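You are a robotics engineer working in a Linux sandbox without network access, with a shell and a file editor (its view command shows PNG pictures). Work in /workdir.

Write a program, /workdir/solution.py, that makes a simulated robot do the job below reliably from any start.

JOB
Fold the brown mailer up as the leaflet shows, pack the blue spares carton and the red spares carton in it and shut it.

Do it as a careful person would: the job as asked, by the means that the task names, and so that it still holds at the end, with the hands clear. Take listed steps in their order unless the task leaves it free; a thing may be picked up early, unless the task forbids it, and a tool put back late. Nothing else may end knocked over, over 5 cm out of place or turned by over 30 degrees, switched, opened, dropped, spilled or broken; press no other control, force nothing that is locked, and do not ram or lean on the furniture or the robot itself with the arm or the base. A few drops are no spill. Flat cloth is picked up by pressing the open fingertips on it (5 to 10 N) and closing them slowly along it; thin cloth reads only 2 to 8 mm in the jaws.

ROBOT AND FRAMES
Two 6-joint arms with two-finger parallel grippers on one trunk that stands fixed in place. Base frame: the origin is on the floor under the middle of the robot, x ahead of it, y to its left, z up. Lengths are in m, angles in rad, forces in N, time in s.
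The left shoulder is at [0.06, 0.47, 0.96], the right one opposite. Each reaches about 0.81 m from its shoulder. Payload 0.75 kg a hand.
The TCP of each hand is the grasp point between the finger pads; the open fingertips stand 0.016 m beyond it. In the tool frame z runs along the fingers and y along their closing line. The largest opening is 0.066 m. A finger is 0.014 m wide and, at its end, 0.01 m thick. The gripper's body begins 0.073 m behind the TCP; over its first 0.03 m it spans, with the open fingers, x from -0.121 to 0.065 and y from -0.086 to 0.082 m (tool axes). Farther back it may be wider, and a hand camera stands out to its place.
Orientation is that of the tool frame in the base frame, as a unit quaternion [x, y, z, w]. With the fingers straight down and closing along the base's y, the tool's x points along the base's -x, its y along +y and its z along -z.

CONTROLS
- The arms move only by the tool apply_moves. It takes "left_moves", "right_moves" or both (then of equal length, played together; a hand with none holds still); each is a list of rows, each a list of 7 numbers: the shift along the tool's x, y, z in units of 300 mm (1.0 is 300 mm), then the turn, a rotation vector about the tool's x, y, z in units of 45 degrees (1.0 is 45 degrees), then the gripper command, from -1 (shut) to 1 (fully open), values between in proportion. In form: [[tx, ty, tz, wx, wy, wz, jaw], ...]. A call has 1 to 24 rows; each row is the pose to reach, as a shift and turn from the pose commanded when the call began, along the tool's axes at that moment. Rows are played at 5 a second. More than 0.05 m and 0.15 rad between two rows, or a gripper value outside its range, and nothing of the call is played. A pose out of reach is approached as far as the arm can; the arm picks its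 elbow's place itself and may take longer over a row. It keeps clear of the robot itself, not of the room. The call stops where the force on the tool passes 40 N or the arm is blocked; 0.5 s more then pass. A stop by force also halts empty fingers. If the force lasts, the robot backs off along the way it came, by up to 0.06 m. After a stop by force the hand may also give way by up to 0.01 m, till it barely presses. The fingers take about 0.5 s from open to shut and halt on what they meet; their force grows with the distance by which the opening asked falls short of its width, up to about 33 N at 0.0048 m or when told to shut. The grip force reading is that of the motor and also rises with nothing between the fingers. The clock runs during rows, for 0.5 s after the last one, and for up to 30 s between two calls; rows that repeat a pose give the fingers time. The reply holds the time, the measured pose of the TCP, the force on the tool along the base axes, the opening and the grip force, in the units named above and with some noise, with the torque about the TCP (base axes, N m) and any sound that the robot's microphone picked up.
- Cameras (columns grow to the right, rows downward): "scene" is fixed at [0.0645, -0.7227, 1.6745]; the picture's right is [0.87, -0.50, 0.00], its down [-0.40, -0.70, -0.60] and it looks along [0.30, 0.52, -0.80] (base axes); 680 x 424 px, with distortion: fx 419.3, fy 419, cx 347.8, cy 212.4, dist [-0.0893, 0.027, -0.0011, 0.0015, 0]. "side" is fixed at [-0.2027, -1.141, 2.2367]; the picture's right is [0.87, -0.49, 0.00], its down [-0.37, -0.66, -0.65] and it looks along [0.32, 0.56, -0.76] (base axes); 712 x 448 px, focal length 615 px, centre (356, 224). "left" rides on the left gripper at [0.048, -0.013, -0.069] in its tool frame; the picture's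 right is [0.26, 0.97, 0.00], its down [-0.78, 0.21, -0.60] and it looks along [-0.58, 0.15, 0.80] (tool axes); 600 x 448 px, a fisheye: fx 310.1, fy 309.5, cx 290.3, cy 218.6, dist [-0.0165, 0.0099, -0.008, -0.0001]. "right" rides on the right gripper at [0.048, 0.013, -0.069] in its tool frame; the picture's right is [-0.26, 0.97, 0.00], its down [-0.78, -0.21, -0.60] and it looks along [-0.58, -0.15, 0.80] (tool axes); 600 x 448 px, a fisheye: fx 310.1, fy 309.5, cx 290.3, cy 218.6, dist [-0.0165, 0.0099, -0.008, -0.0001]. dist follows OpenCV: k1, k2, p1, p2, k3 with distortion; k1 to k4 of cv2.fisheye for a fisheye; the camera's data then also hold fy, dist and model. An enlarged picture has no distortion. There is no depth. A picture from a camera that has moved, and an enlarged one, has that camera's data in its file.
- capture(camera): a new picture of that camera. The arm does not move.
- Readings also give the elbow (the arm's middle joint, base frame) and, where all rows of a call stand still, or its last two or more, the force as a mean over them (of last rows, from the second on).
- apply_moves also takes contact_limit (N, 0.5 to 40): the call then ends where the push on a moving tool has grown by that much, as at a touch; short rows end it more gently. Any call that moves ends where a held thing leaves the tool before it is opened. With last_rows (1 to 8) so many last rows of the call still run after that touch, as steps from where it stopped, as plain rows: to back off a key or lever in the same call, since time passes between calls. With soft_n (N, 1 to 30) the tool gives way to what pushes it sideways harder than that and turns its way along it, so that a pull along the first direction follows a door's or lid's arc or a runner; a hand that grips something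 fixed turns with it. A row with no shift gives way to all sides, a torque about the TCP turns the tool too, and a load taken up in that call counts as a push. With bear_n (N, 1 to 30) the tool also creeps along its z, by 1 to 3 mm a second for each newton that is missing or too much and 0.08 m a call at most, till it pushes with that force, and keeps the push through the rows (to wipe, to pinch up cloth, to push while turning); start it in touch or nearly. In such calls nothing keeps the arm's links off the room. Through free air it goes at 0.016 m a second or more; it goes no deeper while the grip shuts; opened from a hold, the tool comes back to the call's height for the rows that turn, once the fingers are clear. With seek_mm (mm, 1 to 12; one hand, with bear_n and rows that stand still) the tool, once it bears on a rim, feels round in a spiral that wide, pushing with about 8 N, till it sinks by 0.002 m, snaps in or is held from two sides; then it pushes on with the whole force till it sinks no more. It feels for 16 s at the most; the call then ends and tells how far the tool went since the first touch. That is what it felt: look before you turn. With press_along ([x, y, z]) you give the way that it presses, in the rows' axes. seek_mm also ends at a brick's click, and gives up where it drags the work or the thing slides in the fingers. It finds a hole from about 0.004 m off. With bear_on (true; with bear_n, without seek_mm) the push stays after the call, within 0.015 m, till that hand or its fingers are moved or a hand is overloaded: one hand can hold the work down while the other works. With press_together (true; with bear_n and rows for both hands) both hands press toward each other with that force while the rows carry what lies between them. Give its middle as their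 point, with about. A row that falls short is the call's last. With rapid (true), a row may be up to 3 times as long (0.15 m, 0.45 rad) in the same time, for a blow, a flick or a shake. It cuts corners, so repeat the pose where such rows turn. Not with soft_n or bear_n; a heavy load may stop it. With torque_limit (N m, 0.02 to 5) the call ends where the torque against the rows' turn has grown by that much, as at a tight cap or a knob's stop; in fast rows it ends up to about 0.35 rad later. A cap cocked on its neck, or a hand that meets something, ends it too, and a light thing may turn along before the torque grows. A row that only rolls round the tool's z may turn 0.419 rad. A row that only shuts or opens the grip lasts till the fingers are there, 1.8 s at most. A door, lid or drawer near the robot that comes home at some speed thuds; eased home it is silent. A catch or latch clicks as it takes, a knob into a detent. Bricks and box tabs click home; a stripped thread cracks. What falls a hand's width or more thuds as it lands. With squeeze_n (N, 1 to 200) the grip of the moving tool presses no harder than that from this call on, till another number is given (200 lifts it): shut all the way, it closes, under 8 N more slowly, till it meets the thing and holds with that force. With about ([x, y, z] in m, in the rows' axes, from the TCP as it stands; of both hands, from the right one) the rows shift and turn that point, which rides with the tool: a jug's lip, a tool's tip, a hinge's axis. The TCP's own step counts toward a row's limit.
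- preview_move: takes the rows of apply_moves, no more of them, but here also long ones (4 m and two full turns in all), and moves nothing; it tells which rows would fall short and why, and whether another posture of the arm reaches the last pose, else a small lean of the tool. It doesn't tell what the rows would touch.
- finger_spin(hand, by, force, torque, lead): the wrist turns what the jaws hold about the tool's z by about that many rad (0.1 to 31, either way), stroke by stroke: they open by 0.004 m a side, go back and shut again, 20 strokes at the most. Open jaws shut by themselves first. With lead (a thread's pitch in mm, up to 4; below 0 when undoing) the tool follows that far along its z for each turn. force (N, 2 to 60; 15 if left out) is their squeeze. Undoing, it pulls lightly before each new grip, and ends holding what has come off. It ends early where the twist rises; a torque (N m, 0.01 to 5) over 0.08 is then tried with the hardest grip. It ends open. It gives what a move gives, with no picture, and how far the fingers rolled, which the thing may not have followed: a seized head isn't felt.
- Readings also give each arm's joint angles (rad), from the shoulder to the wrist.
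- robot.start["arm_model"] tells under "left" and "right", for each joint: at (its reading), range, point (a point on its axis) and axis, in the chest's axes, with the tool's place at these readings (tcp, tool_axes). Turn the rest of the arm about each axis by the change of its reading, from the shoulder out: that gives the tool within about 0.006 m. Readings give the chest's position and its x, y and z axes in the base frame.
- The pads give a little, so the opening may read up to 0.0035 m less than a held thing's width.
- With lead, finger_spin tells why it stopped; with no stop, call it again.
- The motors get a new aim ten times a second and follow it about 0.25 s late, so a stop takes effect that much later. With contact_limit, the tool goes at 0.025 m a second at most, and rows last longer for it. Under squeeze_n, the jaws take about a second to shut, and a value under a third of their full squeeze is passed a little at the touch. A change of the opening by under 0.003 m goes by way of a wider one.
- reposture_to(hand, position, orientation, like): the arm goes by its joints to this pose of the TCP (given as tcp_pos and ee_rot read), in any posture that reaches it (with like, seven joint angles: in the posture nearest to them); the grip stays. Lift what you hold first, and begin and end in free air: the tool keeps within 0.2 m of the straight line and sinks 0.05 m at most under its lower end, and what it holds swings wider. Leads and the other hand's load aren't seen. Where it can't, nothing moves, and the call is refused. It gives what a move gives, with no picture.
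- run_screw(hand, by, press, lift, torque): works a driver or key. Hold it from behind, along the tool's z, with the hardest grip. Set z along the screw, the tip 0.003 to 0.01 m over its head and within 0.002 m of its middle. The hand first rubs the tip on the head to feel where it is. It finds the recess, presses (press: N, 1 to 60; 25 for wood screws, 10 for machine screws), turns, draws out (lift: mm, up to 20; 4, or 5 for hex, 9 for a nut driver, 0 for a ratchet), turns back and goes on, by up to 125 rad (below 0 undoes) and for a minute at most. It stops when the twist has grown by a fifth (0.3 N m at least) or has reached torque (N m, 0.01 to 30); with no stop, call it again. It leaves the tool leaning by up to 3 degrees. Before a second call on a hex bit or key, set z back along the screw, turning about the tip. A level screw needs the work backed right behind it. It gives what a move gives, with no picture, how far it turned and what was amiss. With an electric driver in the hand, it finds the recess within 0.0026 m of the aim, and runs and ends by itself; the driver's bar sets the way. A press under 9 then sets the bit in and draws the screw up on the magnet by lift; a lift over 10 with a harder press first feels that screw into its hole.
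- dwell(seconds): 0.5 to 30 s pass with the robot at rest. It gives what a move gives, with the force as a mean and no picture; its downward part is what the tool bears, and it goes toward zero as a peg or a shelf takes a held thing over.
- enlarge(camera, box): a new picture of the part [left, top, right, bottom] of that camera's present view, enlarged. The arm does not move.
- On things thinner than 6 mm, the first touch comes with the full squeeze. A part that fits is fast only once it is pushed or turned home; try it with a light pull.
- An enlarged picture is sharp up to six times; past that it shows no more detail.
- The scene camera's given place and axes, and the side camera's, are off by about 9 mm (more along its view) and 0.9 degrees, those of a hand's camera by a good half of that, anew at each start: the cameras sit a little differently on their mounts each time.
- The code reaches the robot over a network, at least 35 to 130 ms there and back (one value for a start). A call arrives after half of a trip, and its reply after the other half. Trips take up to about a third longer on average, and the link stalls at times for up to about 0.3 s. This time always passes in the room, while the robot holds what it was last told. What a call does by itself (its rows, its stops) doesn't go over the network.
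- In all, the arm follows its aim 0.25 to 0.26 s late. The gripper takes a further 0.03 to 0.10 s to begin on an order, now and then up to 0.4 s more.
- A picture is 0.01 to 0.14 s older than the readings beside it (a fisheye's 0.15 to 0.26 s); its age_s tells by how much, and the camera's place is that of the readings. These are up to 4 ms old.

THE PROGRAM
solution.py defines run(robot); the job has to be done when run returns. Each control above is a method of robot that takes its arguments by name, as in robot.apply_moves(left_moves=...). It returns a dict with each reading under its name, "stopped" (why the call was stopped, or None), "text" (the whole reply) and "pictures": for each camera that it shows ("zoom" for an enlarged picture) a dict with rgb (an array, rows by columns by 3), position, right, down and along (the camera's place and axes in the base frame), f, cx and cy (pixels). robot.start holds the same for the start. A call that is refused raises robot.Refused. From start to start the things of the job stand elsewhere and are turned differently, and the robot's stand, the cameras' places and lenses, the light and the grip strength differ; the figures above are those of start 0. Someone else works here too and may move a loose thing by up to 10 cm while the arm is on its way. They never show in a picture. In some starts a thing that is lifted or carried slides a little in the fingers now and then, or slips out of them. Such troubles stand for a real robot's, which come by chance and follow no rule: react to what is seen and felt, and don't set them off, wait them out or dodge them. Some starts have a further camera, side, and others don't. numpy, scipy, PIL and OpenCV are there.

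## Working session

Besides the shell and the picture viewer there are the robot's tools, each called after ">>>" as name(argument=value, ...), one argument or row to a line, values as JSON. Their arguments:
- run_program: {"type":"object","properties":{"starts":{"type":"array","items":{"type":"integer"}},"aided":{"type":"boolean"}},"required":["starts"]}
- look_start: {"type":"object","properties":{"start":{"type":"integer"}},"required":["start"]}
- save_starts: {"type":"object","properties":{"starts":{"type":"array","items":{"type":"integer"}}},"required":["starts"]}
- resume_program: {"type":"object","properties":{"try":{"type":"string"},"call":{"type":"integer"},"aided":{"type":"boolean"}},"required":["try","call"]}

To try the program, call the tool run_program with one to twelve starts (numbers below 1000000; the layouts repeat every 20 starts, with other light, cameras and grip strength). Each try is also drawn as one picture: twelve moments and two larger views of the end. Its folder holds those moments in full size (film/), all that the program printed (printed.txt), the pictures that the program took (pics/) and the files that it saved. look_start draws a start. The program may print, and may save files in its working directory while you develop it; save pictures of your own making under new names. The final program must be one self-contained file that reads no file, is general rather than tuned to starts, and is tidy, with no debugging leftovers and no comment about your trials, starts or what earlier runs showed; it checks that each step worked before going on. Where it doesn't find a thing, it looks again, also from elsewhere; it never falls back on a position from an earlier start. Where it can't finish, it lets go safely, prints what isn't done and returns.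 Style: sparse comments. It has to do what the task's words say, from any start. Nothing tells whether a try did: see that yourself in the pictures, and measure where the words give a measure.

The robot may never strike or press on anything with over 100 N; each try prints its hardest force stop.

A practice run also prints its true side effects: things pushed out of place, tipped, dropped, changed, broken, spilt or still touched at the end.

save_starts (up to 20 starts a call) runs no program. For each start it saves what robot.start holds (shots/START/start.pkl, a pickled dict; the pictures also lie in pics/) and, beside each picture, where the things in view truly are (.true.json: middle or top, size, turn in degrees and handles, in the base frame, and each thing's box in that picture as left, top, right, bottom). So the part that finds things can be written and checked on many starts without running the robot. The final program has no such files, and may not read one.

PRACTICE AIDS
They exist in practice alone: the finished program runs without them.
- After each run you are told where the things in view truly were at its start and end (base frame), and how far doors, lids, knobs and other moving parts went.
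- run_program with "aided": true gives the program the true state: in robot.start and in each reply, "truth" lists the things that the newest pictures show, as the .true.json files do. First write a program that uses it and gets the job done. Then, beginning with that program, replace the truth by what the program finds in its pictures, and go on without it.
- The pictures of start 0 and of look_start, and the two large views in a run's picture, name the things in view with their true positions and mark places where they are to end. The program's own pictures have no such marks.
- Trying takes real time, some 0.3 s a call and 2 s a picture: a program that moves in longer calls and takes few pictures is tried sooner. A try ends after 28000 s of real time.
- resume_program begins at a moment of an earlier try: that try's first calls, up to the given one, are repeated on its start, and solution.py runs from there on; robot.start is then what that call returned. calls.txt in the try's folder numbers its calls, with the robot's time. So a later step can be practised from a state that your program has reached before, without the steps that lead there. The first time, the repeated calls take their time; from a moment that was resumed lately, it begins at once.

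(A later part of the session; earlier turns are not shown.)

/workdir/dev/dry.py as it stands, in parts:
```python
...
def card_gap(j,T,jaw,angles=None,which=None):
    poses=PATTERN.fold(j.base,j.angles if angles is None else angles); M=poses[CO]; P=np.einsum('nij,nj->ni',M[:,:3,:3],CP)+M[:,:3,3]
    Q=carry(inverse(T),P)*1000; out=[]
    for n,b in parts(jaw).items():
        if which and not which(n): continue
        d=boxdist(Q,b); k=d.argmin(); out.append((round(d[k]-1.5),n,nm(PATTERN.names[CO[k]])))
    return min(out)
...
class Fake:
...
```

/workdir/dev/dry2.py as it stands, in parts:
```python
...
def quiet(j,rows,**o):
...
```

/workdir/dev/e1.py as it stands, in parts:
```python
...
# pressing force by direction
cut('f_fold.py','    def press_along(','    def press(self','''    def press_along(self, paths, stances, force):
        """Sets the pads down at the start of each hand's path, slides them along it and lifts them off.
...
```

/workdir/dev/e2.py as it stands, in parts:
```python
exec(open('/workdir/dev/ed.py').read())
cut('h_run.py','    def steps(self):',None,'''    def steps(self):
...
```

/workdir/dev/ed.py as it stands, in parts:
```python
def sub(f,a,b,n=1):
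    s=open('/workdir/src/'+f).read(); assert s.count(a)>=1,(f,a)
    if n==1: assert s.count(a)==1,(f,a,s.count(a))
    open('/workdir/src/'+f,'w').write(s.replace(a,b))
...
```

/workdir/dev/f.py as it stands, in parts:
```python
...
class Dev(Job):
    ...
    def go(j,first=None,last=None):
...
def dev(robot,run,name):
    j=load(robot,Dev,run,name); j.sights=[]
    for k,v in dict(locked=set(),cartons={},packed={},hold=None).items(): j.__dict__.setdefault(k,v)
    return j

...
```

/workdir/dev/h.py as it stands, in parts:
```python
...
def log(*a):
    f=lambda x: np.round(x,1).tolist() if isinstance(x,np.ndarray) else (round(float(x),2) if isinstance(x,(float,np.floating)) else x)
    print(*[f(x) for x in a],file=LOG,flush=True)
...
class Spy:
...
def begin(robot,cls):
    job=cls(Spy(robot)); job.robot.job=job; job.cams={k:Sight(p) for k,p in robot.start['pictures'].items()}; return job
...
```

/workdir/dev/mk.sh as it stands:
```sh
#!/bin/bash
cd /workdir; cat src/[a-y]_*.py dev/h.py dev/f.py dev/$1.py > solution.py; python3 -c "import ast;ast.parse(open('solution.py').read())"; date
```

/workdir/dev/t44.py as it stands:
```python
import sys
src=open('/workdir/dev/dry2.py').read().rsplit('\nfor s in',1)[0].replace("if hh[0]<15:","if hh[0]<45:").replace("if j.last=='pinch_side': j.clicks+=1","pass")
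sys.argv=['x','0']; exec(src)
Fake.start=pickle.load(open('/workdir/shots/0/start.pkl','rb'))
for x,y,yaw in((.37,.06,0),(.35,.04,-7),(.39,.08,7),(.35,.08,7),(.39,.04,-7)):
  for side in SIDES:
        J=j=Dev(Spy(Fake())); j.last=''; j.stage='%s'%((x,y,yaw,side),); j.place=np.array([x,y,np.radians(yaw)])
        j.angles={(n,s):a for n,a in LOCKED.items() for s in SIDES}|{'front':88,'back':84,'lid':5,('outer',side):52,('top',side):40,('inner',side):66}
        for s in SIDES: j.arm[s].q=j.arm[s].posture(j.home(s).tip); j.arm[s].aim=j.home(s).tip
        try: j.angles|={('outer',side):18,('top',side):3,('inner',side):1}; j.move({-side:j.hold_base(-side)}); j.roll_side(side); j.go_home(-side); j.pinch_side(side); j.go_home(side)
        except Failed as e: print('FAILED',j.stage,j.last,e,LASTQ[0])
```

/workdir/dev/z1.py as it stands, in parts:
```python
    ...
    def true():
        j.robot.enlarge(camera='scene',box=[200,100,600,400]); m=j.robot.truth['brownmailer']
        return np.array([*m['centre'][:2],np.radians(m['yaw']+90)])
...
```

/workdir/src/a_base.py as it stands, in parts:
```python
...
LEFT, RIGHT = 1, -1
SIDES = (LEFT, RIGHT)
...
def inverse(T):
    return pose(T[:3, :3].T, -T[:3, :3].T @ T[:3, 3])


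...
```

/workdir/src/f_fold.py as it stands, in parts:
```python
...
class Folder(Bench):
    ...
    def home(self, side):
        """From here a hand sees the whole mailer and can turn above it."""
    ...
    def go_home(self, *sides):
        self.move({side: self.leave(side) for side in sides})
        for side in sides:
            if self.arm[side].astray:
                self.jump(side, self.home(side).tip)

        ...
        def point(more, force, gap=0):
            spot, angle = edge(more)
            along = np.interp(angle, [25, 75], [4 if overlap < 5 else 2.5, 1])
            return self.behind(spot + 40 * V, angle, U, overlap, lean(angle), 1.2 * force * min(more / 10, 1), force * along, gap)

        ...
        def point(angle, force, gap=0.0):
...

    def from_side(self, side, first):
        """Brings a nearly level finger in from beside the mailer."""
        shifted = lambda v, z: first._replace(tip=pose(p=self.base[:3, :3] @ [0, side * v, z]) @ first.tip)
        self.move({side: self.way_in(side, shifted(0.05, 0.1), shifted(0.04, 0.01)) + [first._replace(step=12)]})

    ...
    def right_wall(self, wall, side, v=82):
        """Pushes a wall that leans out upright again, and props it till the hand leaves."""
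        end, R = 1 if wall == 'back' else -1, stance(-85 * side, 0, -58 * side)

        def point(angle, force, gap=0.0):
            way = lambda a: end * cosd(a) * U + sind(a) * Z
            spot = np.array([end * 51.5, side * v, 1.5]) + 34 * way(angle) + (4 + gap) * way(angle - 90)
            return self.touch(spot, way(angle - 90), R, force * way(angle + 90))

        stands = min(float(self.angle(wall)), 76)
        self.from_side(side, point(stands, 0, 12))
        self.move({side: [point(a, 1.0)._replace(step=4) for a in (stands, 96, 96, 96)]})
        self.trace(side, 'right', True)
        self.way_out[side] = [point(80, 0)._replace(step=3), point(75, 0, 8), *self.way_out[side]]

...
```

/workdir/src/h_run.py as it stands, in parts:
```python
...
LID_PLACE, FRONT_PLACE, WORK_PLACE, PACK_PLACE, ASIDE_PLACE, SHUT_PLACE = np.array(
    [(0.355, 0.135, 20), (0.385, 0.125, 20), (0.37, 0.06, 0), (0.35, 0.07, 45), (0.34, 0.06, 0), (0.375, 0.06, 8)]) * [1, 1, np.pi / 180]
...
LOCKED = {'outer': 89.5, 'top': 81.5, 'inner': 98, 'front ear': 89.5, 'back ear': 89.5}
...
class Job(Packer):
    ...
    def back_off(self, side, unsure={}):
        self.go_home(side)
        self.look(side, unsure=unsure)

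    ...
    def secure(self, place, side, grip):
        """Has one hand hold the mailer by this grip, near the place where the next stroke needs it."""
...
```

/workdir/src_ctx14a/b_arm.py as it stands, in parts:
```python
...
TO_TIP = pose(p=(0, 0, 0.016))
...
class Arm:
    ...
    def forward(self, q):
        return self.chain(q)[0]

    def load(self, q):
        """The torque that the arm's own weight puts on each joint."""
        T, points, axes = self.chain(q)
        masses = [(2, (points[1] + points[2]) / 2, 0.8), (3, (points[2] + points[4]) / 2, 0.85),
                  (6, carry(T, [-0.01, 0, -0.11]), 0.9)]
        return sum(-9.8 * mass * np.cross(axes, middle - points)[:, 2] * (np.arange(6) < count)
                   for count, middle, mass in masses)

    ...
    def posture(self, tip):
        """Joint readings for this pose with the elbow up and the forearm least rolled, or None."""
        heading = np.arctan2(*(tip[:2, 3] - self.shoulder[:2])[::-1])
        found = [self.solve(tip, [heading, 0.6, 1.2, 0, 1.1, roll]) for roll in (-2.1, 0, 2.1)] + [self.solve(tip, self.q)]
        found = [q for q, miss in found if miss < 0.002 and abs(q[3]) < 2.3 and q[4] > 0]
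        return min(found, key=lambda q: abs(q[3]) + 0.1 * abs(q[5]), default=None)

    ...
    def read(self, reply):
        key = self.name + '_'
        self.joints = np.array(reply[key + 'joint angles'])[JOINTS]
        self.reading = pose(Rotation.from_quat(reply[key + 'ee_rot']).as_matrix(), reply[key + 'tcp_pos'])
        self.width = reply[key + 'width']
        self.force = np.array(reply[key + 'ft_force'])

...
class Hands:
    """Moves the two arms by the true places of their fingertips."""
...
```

```bash
cd /workdir; cat > dev/t47.py <<'E'
import sys
src=open('/workdir/dev/dry2.py').read().rsplit('\nfor s in',1)[0]
sys.argv=['x','0']; exec(src)
Fake.start=pickle.load(open('/workdir/shots/0/start.pkl','rb'))
def pl(j,rows,*a):
    for s in rows:
        out=[]
        for q,jaw in j.arm[s].trace:
            T=j.arm[s].forward(q); g=card_gap(j,T,jaw)
            out.append('%s %d %s %s'%(((inverse(j.base)@T@TO_TIP)[:3,3]*1000).round().astype(int).tolist(),*g))
        print(' | '.join(out)); print()
    return quiet(j,rows)
Hands.play=pl
for side in (RIGHT,):
        J=j=Dev(Spy(Fake())); j.last=''; j.stage=''; j.place=np.array([.37,.06,0])
        j.angles={(n,s):a for n,a in LOCKED.items() for s in SIDES}|{'front':88,'back':81,'lid':5}
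        for s in SIDES: j.arm[s].q=j.arm[s].posture(j.home(s).tip); j.arm[s].aim=j.home(s).tip
        j.right_wall('back',side,76); j.go_home(side)
E
python3 dev/t47.py
```

```text
[-25, -190, 164] 94 bigcam tuck | [-28, -180, 155] 87 rail tuck | [-28, -169, 148] 79 rail tuck | [-26, -159, 143] 72 rail tuck | [-22, -149, 140] 69 rail tuck | [-14, -140, 137] 61 f-12 r.wing | [-4, -133, 135] 50 f-12 r.wing | [9, -127, 134] 38 f-12 r.wing | [25, -124, 133] 24 f-11 r.wing | [43, -123, 131] 8 f-11 r.wing | [63, -124, 129] -4 f-10 r.wing | [84, -129, 126] 7 f10 r.wing | [84, -126, 104] 5 f11 r.wing | [84, -124, 81] 6 f11 r.wing | [84, -121, 59] 12 f12 r.wing | [84, -119, 36] 22 f12 r.wing | [84, -109, 34] 17 f12 r.wing | [84, -99, 31] 10 f13 r.wing | [84, -89, 29] 3 f13 r.wing | [84, -79, 26] -2 f13 r.wing

[80, -79, 27] -3 f13 r.wing | [76, -79, 28] -3 f13 r.wing | [72, -79, 29] -4 f13 r.wing | [70, -77, 32] -5 f13 r.wing | [67, -76, 34] -7 f13 r.wing | [64, -75, 37] -7 f11 back | [61, -74, 40] -8 f11 r.back ear | [61, -74, 40] -8 f11 r.back ear | [61, -74, 40] -8 f11 r.back ear

[61, -74, 40] -8 f11 r.back ear | [63, -74, 38] -7 f11 r.back ear | [65, -75, 36] -7 f11 back | [67, -76, 35] -7 f13 r.wing | [68, -77, 33] -7 f13 r.wing | [70, -78, 32] -5 f13 r.wing | [80, -79, 27] -2 f13 r.wing | [82, -99, 31] 10 f13 r.wing | [84, -119, 36] 22 f12 r.wing | [84, -121, 59] 12 f12 r.wing | [84, -124, 81] 6 f11 r.wing | [84, -126, 104] 5 f11 r.wing | [84, -129, 126] 7 f10 r.wing | [63, -124, 129] 28 f-10 r.wing | [43, -123, 131] 9 f-10 r.wing | [25, -124, 133] -5 f-10 r.wing | [9, -127, 134] 6 f-11 r.wing | [-4, -133, 135] 19 f-11 r.wing | [-14, -140, 137] 31 f-11 r.wing | [-22, -149, 140] 40 f-11 r.wing | [-26, -159, 143] 48 f-11 r.wing | [-28, -169, 148] 57 f-11 r.wing | [-28, -180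, 155] 65 f-10 r.wing | [-25, -190, 164] 73 f-10 r.wing | [-20, -200, 175] 84 f-10 r.wing | [-20, -200, 175] 84 f-10 r.wing | [-20, -200, 175] 84 f-10 r.wing
```

```bash
cd /workdir; python3 - <<'E'
exec(open('/workdir/dev/ed.py').read())
sub('f_fold.py','def from_side(self, side, first):','def from_side(self, side, first, wide=0.05):')
sub('f_fold.py','shifted(0.05, 0.1), shifted(0.04, 0.01)','shifted(wide, 0.1), shifted(0.04, 0.01)')
sub('f_fold.py','self.from_side(side, point(stands, 0, 12))',"self.from_side(side, point(stands, 0, 12), 0.08 if wall == 'back' else 0.05)")
E
dev/mk.sh all; python3 dev/t47.py; python3 dev/t44.py | grep -v roll_side; python3 dev/dry2.py 0,6 | grep -v '#'; cat dev/y3.py dev/z1.py | head -30
```

```text
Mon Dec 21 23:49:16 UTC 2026
[-20, -200, 196] 113 bigcam tuck | [-20, -200, 218] 127 f-10 r.wing | [-20, -200, 239] 141 f-10 r.wing | [-21, -192, 231] 133 f-10 r.wing | [-21, -185, 225] 126 f-10 r.wing | [-19, -177, 221] 120 f-10 r.wing | [-15, -169, 220] 114 f-10 r.wing | [-8, -163, 220] 106 f-10 tuck | [1, -157, 221] 96 f-10 tuck | [13, -153, 224] 88 f-10 tuck | [28, -150, 227] 81 f-10 tuck | [44, -150, 231] 79 f-10 tuck | [63, -153, 235] 83 f-10 tuck | [84, -159, 239] 90 f10 tuck | [84, -159, 211] 76 f10 r.wing | [84, -159, 183] 52 f10 r.wing | [84, -159, 154] 34 f10 r.wing | [84, -159, 126] 23 f10 r.wing | [84, -149, 104] 15 f10 r.wing | [84, -139, 81] 14 f10 r.wing | [84, -129, 59] 18 f11 r.wing | [84, -119, 36] 22 f12 r.wing | [84, -109, 34] 17 f12 r.wing | [84, -99, 31] 10 f13 r.wing | [84, -89, 29] 3 f13 r.wing | [84, -79, 26] -2 f13 r.wing

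[80, -79, 27] -3 f13 r.wing | [76, -79, 28] -3 f13 r.wing | [72, -79, 29] -4 f13 r.wing | [70, -77, 32] -5 f13 r.wing | [67, -76, 34] -7 f13 r.wing | [64, -75, 37] -7 f11 back | [61, -74, 40] -8 f11 r.back ear | [61, -74, 40] -8 f11 r.back ear | [61, -74, 40] -8 f11 r.back ear

[61, -74, 40] -8 f11 r.back ear | [63, -74, 38] -7 f11 r.back ear | [65, -75, 36] -7 f11 back | [67, -76, 35] -7 f13 r.wing | [68, -77, 33] -7 f13 r.wing | [70, -78, 32] -5 f13 r.wing | [80, -79, 27] -2 f13 r.wing | [82, -99, 31] 10 f13 r.wing | [84, -119, 36] 22 f12 r.wing | [84, -129, 59] 18 f11 r.wing | [84, -139, 81] 14 f10 r.wing | [84, -149, 104] 15 f10 r.wing | [84, -159, 126] 23 f10 r.wing | [84, -159, 154] 36 f10 r.wing | [84, -159, 183] 54 f10 r.wing | [84, -159, 211] 78 f10 r.wing | [84, -159, 239] 92 f10 tuck | [63, -153, 235] 85 f-10 tuck | [44, -150, 231] 75 f-10 tuck | [28, -150, 227] 70 f-10 tuck | [13, -153, 224] 70 f-10 tuck | [1, -157, 221] 76 f-10 tuck | [-8, -163, 220] 83 f-10 tuck | [-15, -169, 220] 91 f-10 r.wing | [-19, -177, 221] 98 f-10 r.wing | [-21, -185, 225] 105 f-10 r.wing | [-21, -192, 231] 115 f-10 r.wing | [-20, -200, 239] 127 f-10 r.wing | [-20, -200, 218] 111 f-10 r.wing | [-20, -200, 196] 96 f-10 r.wing | [-20, -200, 175] 84 f-10 r.wing | [-20, -200, 175] 84 f-10 r.wing | [-20, -200, 175] 84 f-10 r.wing

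start 0 [0.39 0.15 0.35] [ 0.54 -0.16  1.55] [ 0.56 -0.    2.76]
start 6 [0.43 0.15 2.53] [ 0.38 -0.14  1.19] [ 0.56 -0.12 -2.36]
save=lambda *a:None
def run(robot):
    j=begin(robot,Dev); mv=j.move; fb=j.fold_back
    def slow(ways,carrying=False):
        w=ways.get(LEFT,[])
        if len(w)<20: return mv(ways,carrying)
        for k in range(0,27,3):
            mv({LEFT:w[k:k+3]}); j.k+=1; watch(j,'w%03d'%j.k,at=(90,0,70),size=.5); sa(j,LEFT,'k%d'%k)
        return mv({LEFT:w[27:]})
    def fold_back(*a):
        j.move=slow; fb(*a); j.move=mv
    j.fold_back=fold_back
    tr=j.trace
    def trace(side,tag,pic=False):
        tr(side,tag,pic); log('      F',*[np.round(j.arm[s].force) for s in SIDES])
    j.trace=trace
    j.go(None,'raise_back')
def run(robot):
    j=begin(robot,Dev); j.find_blank(); j.calibrate(); j.go_home(*SIDES); j.look(*SIDES)
    def true():
        j.robot.enlarge(camera='scene',box=[200,100,600,400]); m=j.robot.truth['brownmailer']
        return np.array([*m['centre'][:2],np.radians(m['yaw']+90)])
    off=apart(true(),j.place)
    def test(goal,kind,lean,force,pull,step=1):
        frames=places_between(j.place,goal,j.table)[::step]; paths={}; R={}
        for side in SIDES:
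            paths[side]=np.array([carry(f,[0,side*.184,.0035]) for f in frames])
            away=paths[side].mean(0)-j.arm[side].shoulder; h=np.degrees(np.arctan2(away[1],away[0]))
            l=lean if side==LEFT else max(lean,-5) if kind=='y' else (lean if lean>=0 else -lean)
            R[side]=turn([0,0,np.radians(h)])@(stance(0,l) if kind=='x' else stance(85*side,l))
```

```bash
cd /workdir; grep CHECKPOINT runs/076_start637/log.txt | tail -3; cat > dev/e5.py <<'E'
def run(robot):
    j=dev(robot,'076_start637','lock_right'); j.go('lock_right','lock_left')
E
dev/mk.sh e5
```

```text
CHECKPOINT turn_in_ears call 176 t 403.2
CHECKPOINT square_ends call 232 t 557.4
CHECKPOINT lock_right call 249 t 593.8
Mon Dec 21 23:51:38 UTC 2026
```

>>> resume_program(
  try="076_start637",
  call=249,
  aided=true,
)

```text
start 637: the program ran to its end; ended at 663 s after 27 calls; force stops 0; side effects: none; picture: runs/077_start637/film.png
truly, at the start (base frame, m): brown mailer middle [0.37, 0.008, 0.741], turned 47.0 degrees; blue spares carton middle [0.591, -0.102, 0.748], turned -75.0 degrees; brown mailer inside top [0.368, 0.011, 0.743], turned 47.0 degrees; red spares carton middle [0.666, -0.18, 0.748], turned 34.0 degrees; fifth rib middle [0.459, -0.373, 0.762], turned 0.0 degrees; third rib middle [0.491, -0.369, 0.762], turned 0.0 degrees; seventh rib middle [0.523, -0.377, 0.762], turned 0.0 degrees; first rib middle [0.555, -0.365, 0.762], turned 0.0 degrees; brown mailer left front ear middle [0.352, -0.128, 0.741], turned to -0.0 degrees (shut 90.0, open 0.0); fourth rib middle [0.587, -0.371, 0.762], turned 0.0 degrees; rib holder middle [0.555, -0.38, 0.749], turned 0.0 degrees; sixth rib middle [0.619, -0.375, 0.762], turned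 0.0 degrees; brown mailer front wall middle [0.429, -0.047, 0.741], turned to 0.0 degrees (shut 90.0, open 0.0); brown mailer back wall middle [0.311, 0.063, 0.741], turned to -0.0 degrees (shut 90.0, open 0.0); brown mailer lid middle [0.254, 0.117, 0.741], turned to -0.0 degrees (shut 90.0, open 0.0); second rib middle [0.651, -0.367, 0.762], turned 0.0 degrees
truly, at the end (base frame, m): brown mailer middle [0.39, 0.033, 0.741], turned -73.0 degrees; blue spares carton middle [0.615, -0.133, 0.748], turned -71.0 degrees; brown mailer inside top [0.394, 0.034, 0.743], turned -73.0 degrees; red spares carton middle [0.666, -0.18, 0.748], turned 34.0 degrees; brown mailer left lid wing middle [0.435, 0.155, 0.845], turned to 0.1 degrees (shut 90.0, open 0.0); brown mailer right lid wing middle [0.496, -0.042, 0.845], turned to 0.4 degrees (shut 90.0, open 0.0); brown mailer left inner wall middle [0.335, 0.211, 0.742], turned to 0.1 degrees (shut 90.0, open 0.0); brown mailer right front ear middle [0.348, -0.098, 0.742], turned to 0.3 degrees (shut 90.0, open 0.0); brown mailer left back ear middle [0.419, 0.159, 0.766], turned to -9.5 degrees (shut 90.0, open 0.0); brown mailer left wall top middle [0.344, 0.181, 0.742], turned to -0.1 degrees (shut 90.0, open 0.0); brown mailer right wall top middle [0.436, -0.115, 0.742], turned to -0.4 degrees (shut 90.0, open 0.0); brown mailer right inner wall middle [0.445, -0.145, 0.742], turned to 0.4 degrees (shut 90.0, open 0.0); brown mailer right outer wall middle [0.426, -0.084, 0.742], turned to 0.3 degrees (shut 90.0, open 0.0); brown mailer left outer wall middle [0.354, 0.15, 0.742], turned to 0.0 degrees (shut 90.0, open 0.0); brown mailer right back ear middle [0.487, -0.054, 0.765], turned to -12.9 degrees (shut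 90.0, open 0.0); brown mailer tuck flap middle [0.474, 0.059, 0.92], turned to 0.9 degrees (shut 90.0, open 0.0)
truly, parts that move: brown mailer left front ear turns from 90 (shut) to 0 (open) degrees: -0 at the start, -0 to 1.1 on the way, 0.6 at the end; brown mailer front wall turns from 90 (shut) to 0 (open) degrees: 0 at the start, 0 to 0.2 on the way, 0.2 at the end; brown mailer back wall turns from 90 (shut) to 0 (open) degrees: -0 at the start, -0.1 to 150.3 on the way, 68.4 at the end; brown mailer lid turns from 90 (shut) to 0 (open) degrees: -0 at the start, -0.1 to 34.4 on the way, 14.6 at the end; brown mailer right lid wing turns from 90 (shut) to 0 (open) degrees: 0 at the start, 0 to 0.5 on the way, 0.4 at the end; brown mailer right back ear turns from 90 (shut) to 0 (open) degrees: 0 at the start, -35.4 to 0.6 on the way, -12.9 at the end; brown mailer tuck flap turns from 90 (shut) to 0 (open) degrees: -0 at the start, -0.1 to 3.7 on the way, 0.9 at the end; brown mailer left outer wall turns from 90 (shut) to 0 (open) degrees: -0 at the start, -0.1 to 0.7 on the way, 0 at the end
FAILED lock_right the mailer could not be made out
```

```bash
cd /workdir; cat > dev/y5.py <<'E'
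save=lambda *a:None
class Faulty(Dev):
    skip=False
    def square_ends(j):
        if not j.skip: return super().square_ends()
        log('!!!! FAULT back wall not squared')
        j.secure(WORK_PLACE, LEFT, j.hold_side); j.right_wall('front',RIGHT); j.back_off(RIGHT,{'front':(55,95)})
def run(robot):
    j=begin(robot,Faulty); t=[t for t in robot.start['truth'] if t['name']=='brown mailer'][0]['centre']
    j.skip=min(np.hypot(t[0]-x,t[1]-y) for x,y in REAL)>.004
    j.go(None,'lock_left')
E
python3 - <<'E'
import json,glob
o=[]
for s in (17,4,16):
    for f in glob.glob('/workdir/shots/%d/**/*.true.json'%s,recursive=True):
        d=json.load(open(f)); d=d if isinstance(d,list) else d.get('things',d)
        m=[t for t in d if t['name']=='brown mailer']
        if m: o.append(tuple(m[0]['centre'][:2])); break
open('/workdir/dev/y5.py','a').write('REAL=%r\n'%o); print(o)
E
dev/mk.sh y5
```

```text
[(0.37, 0.008), (0.318, 0.09), (0.316, 0.06)]
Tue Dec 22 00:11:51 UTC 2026
```

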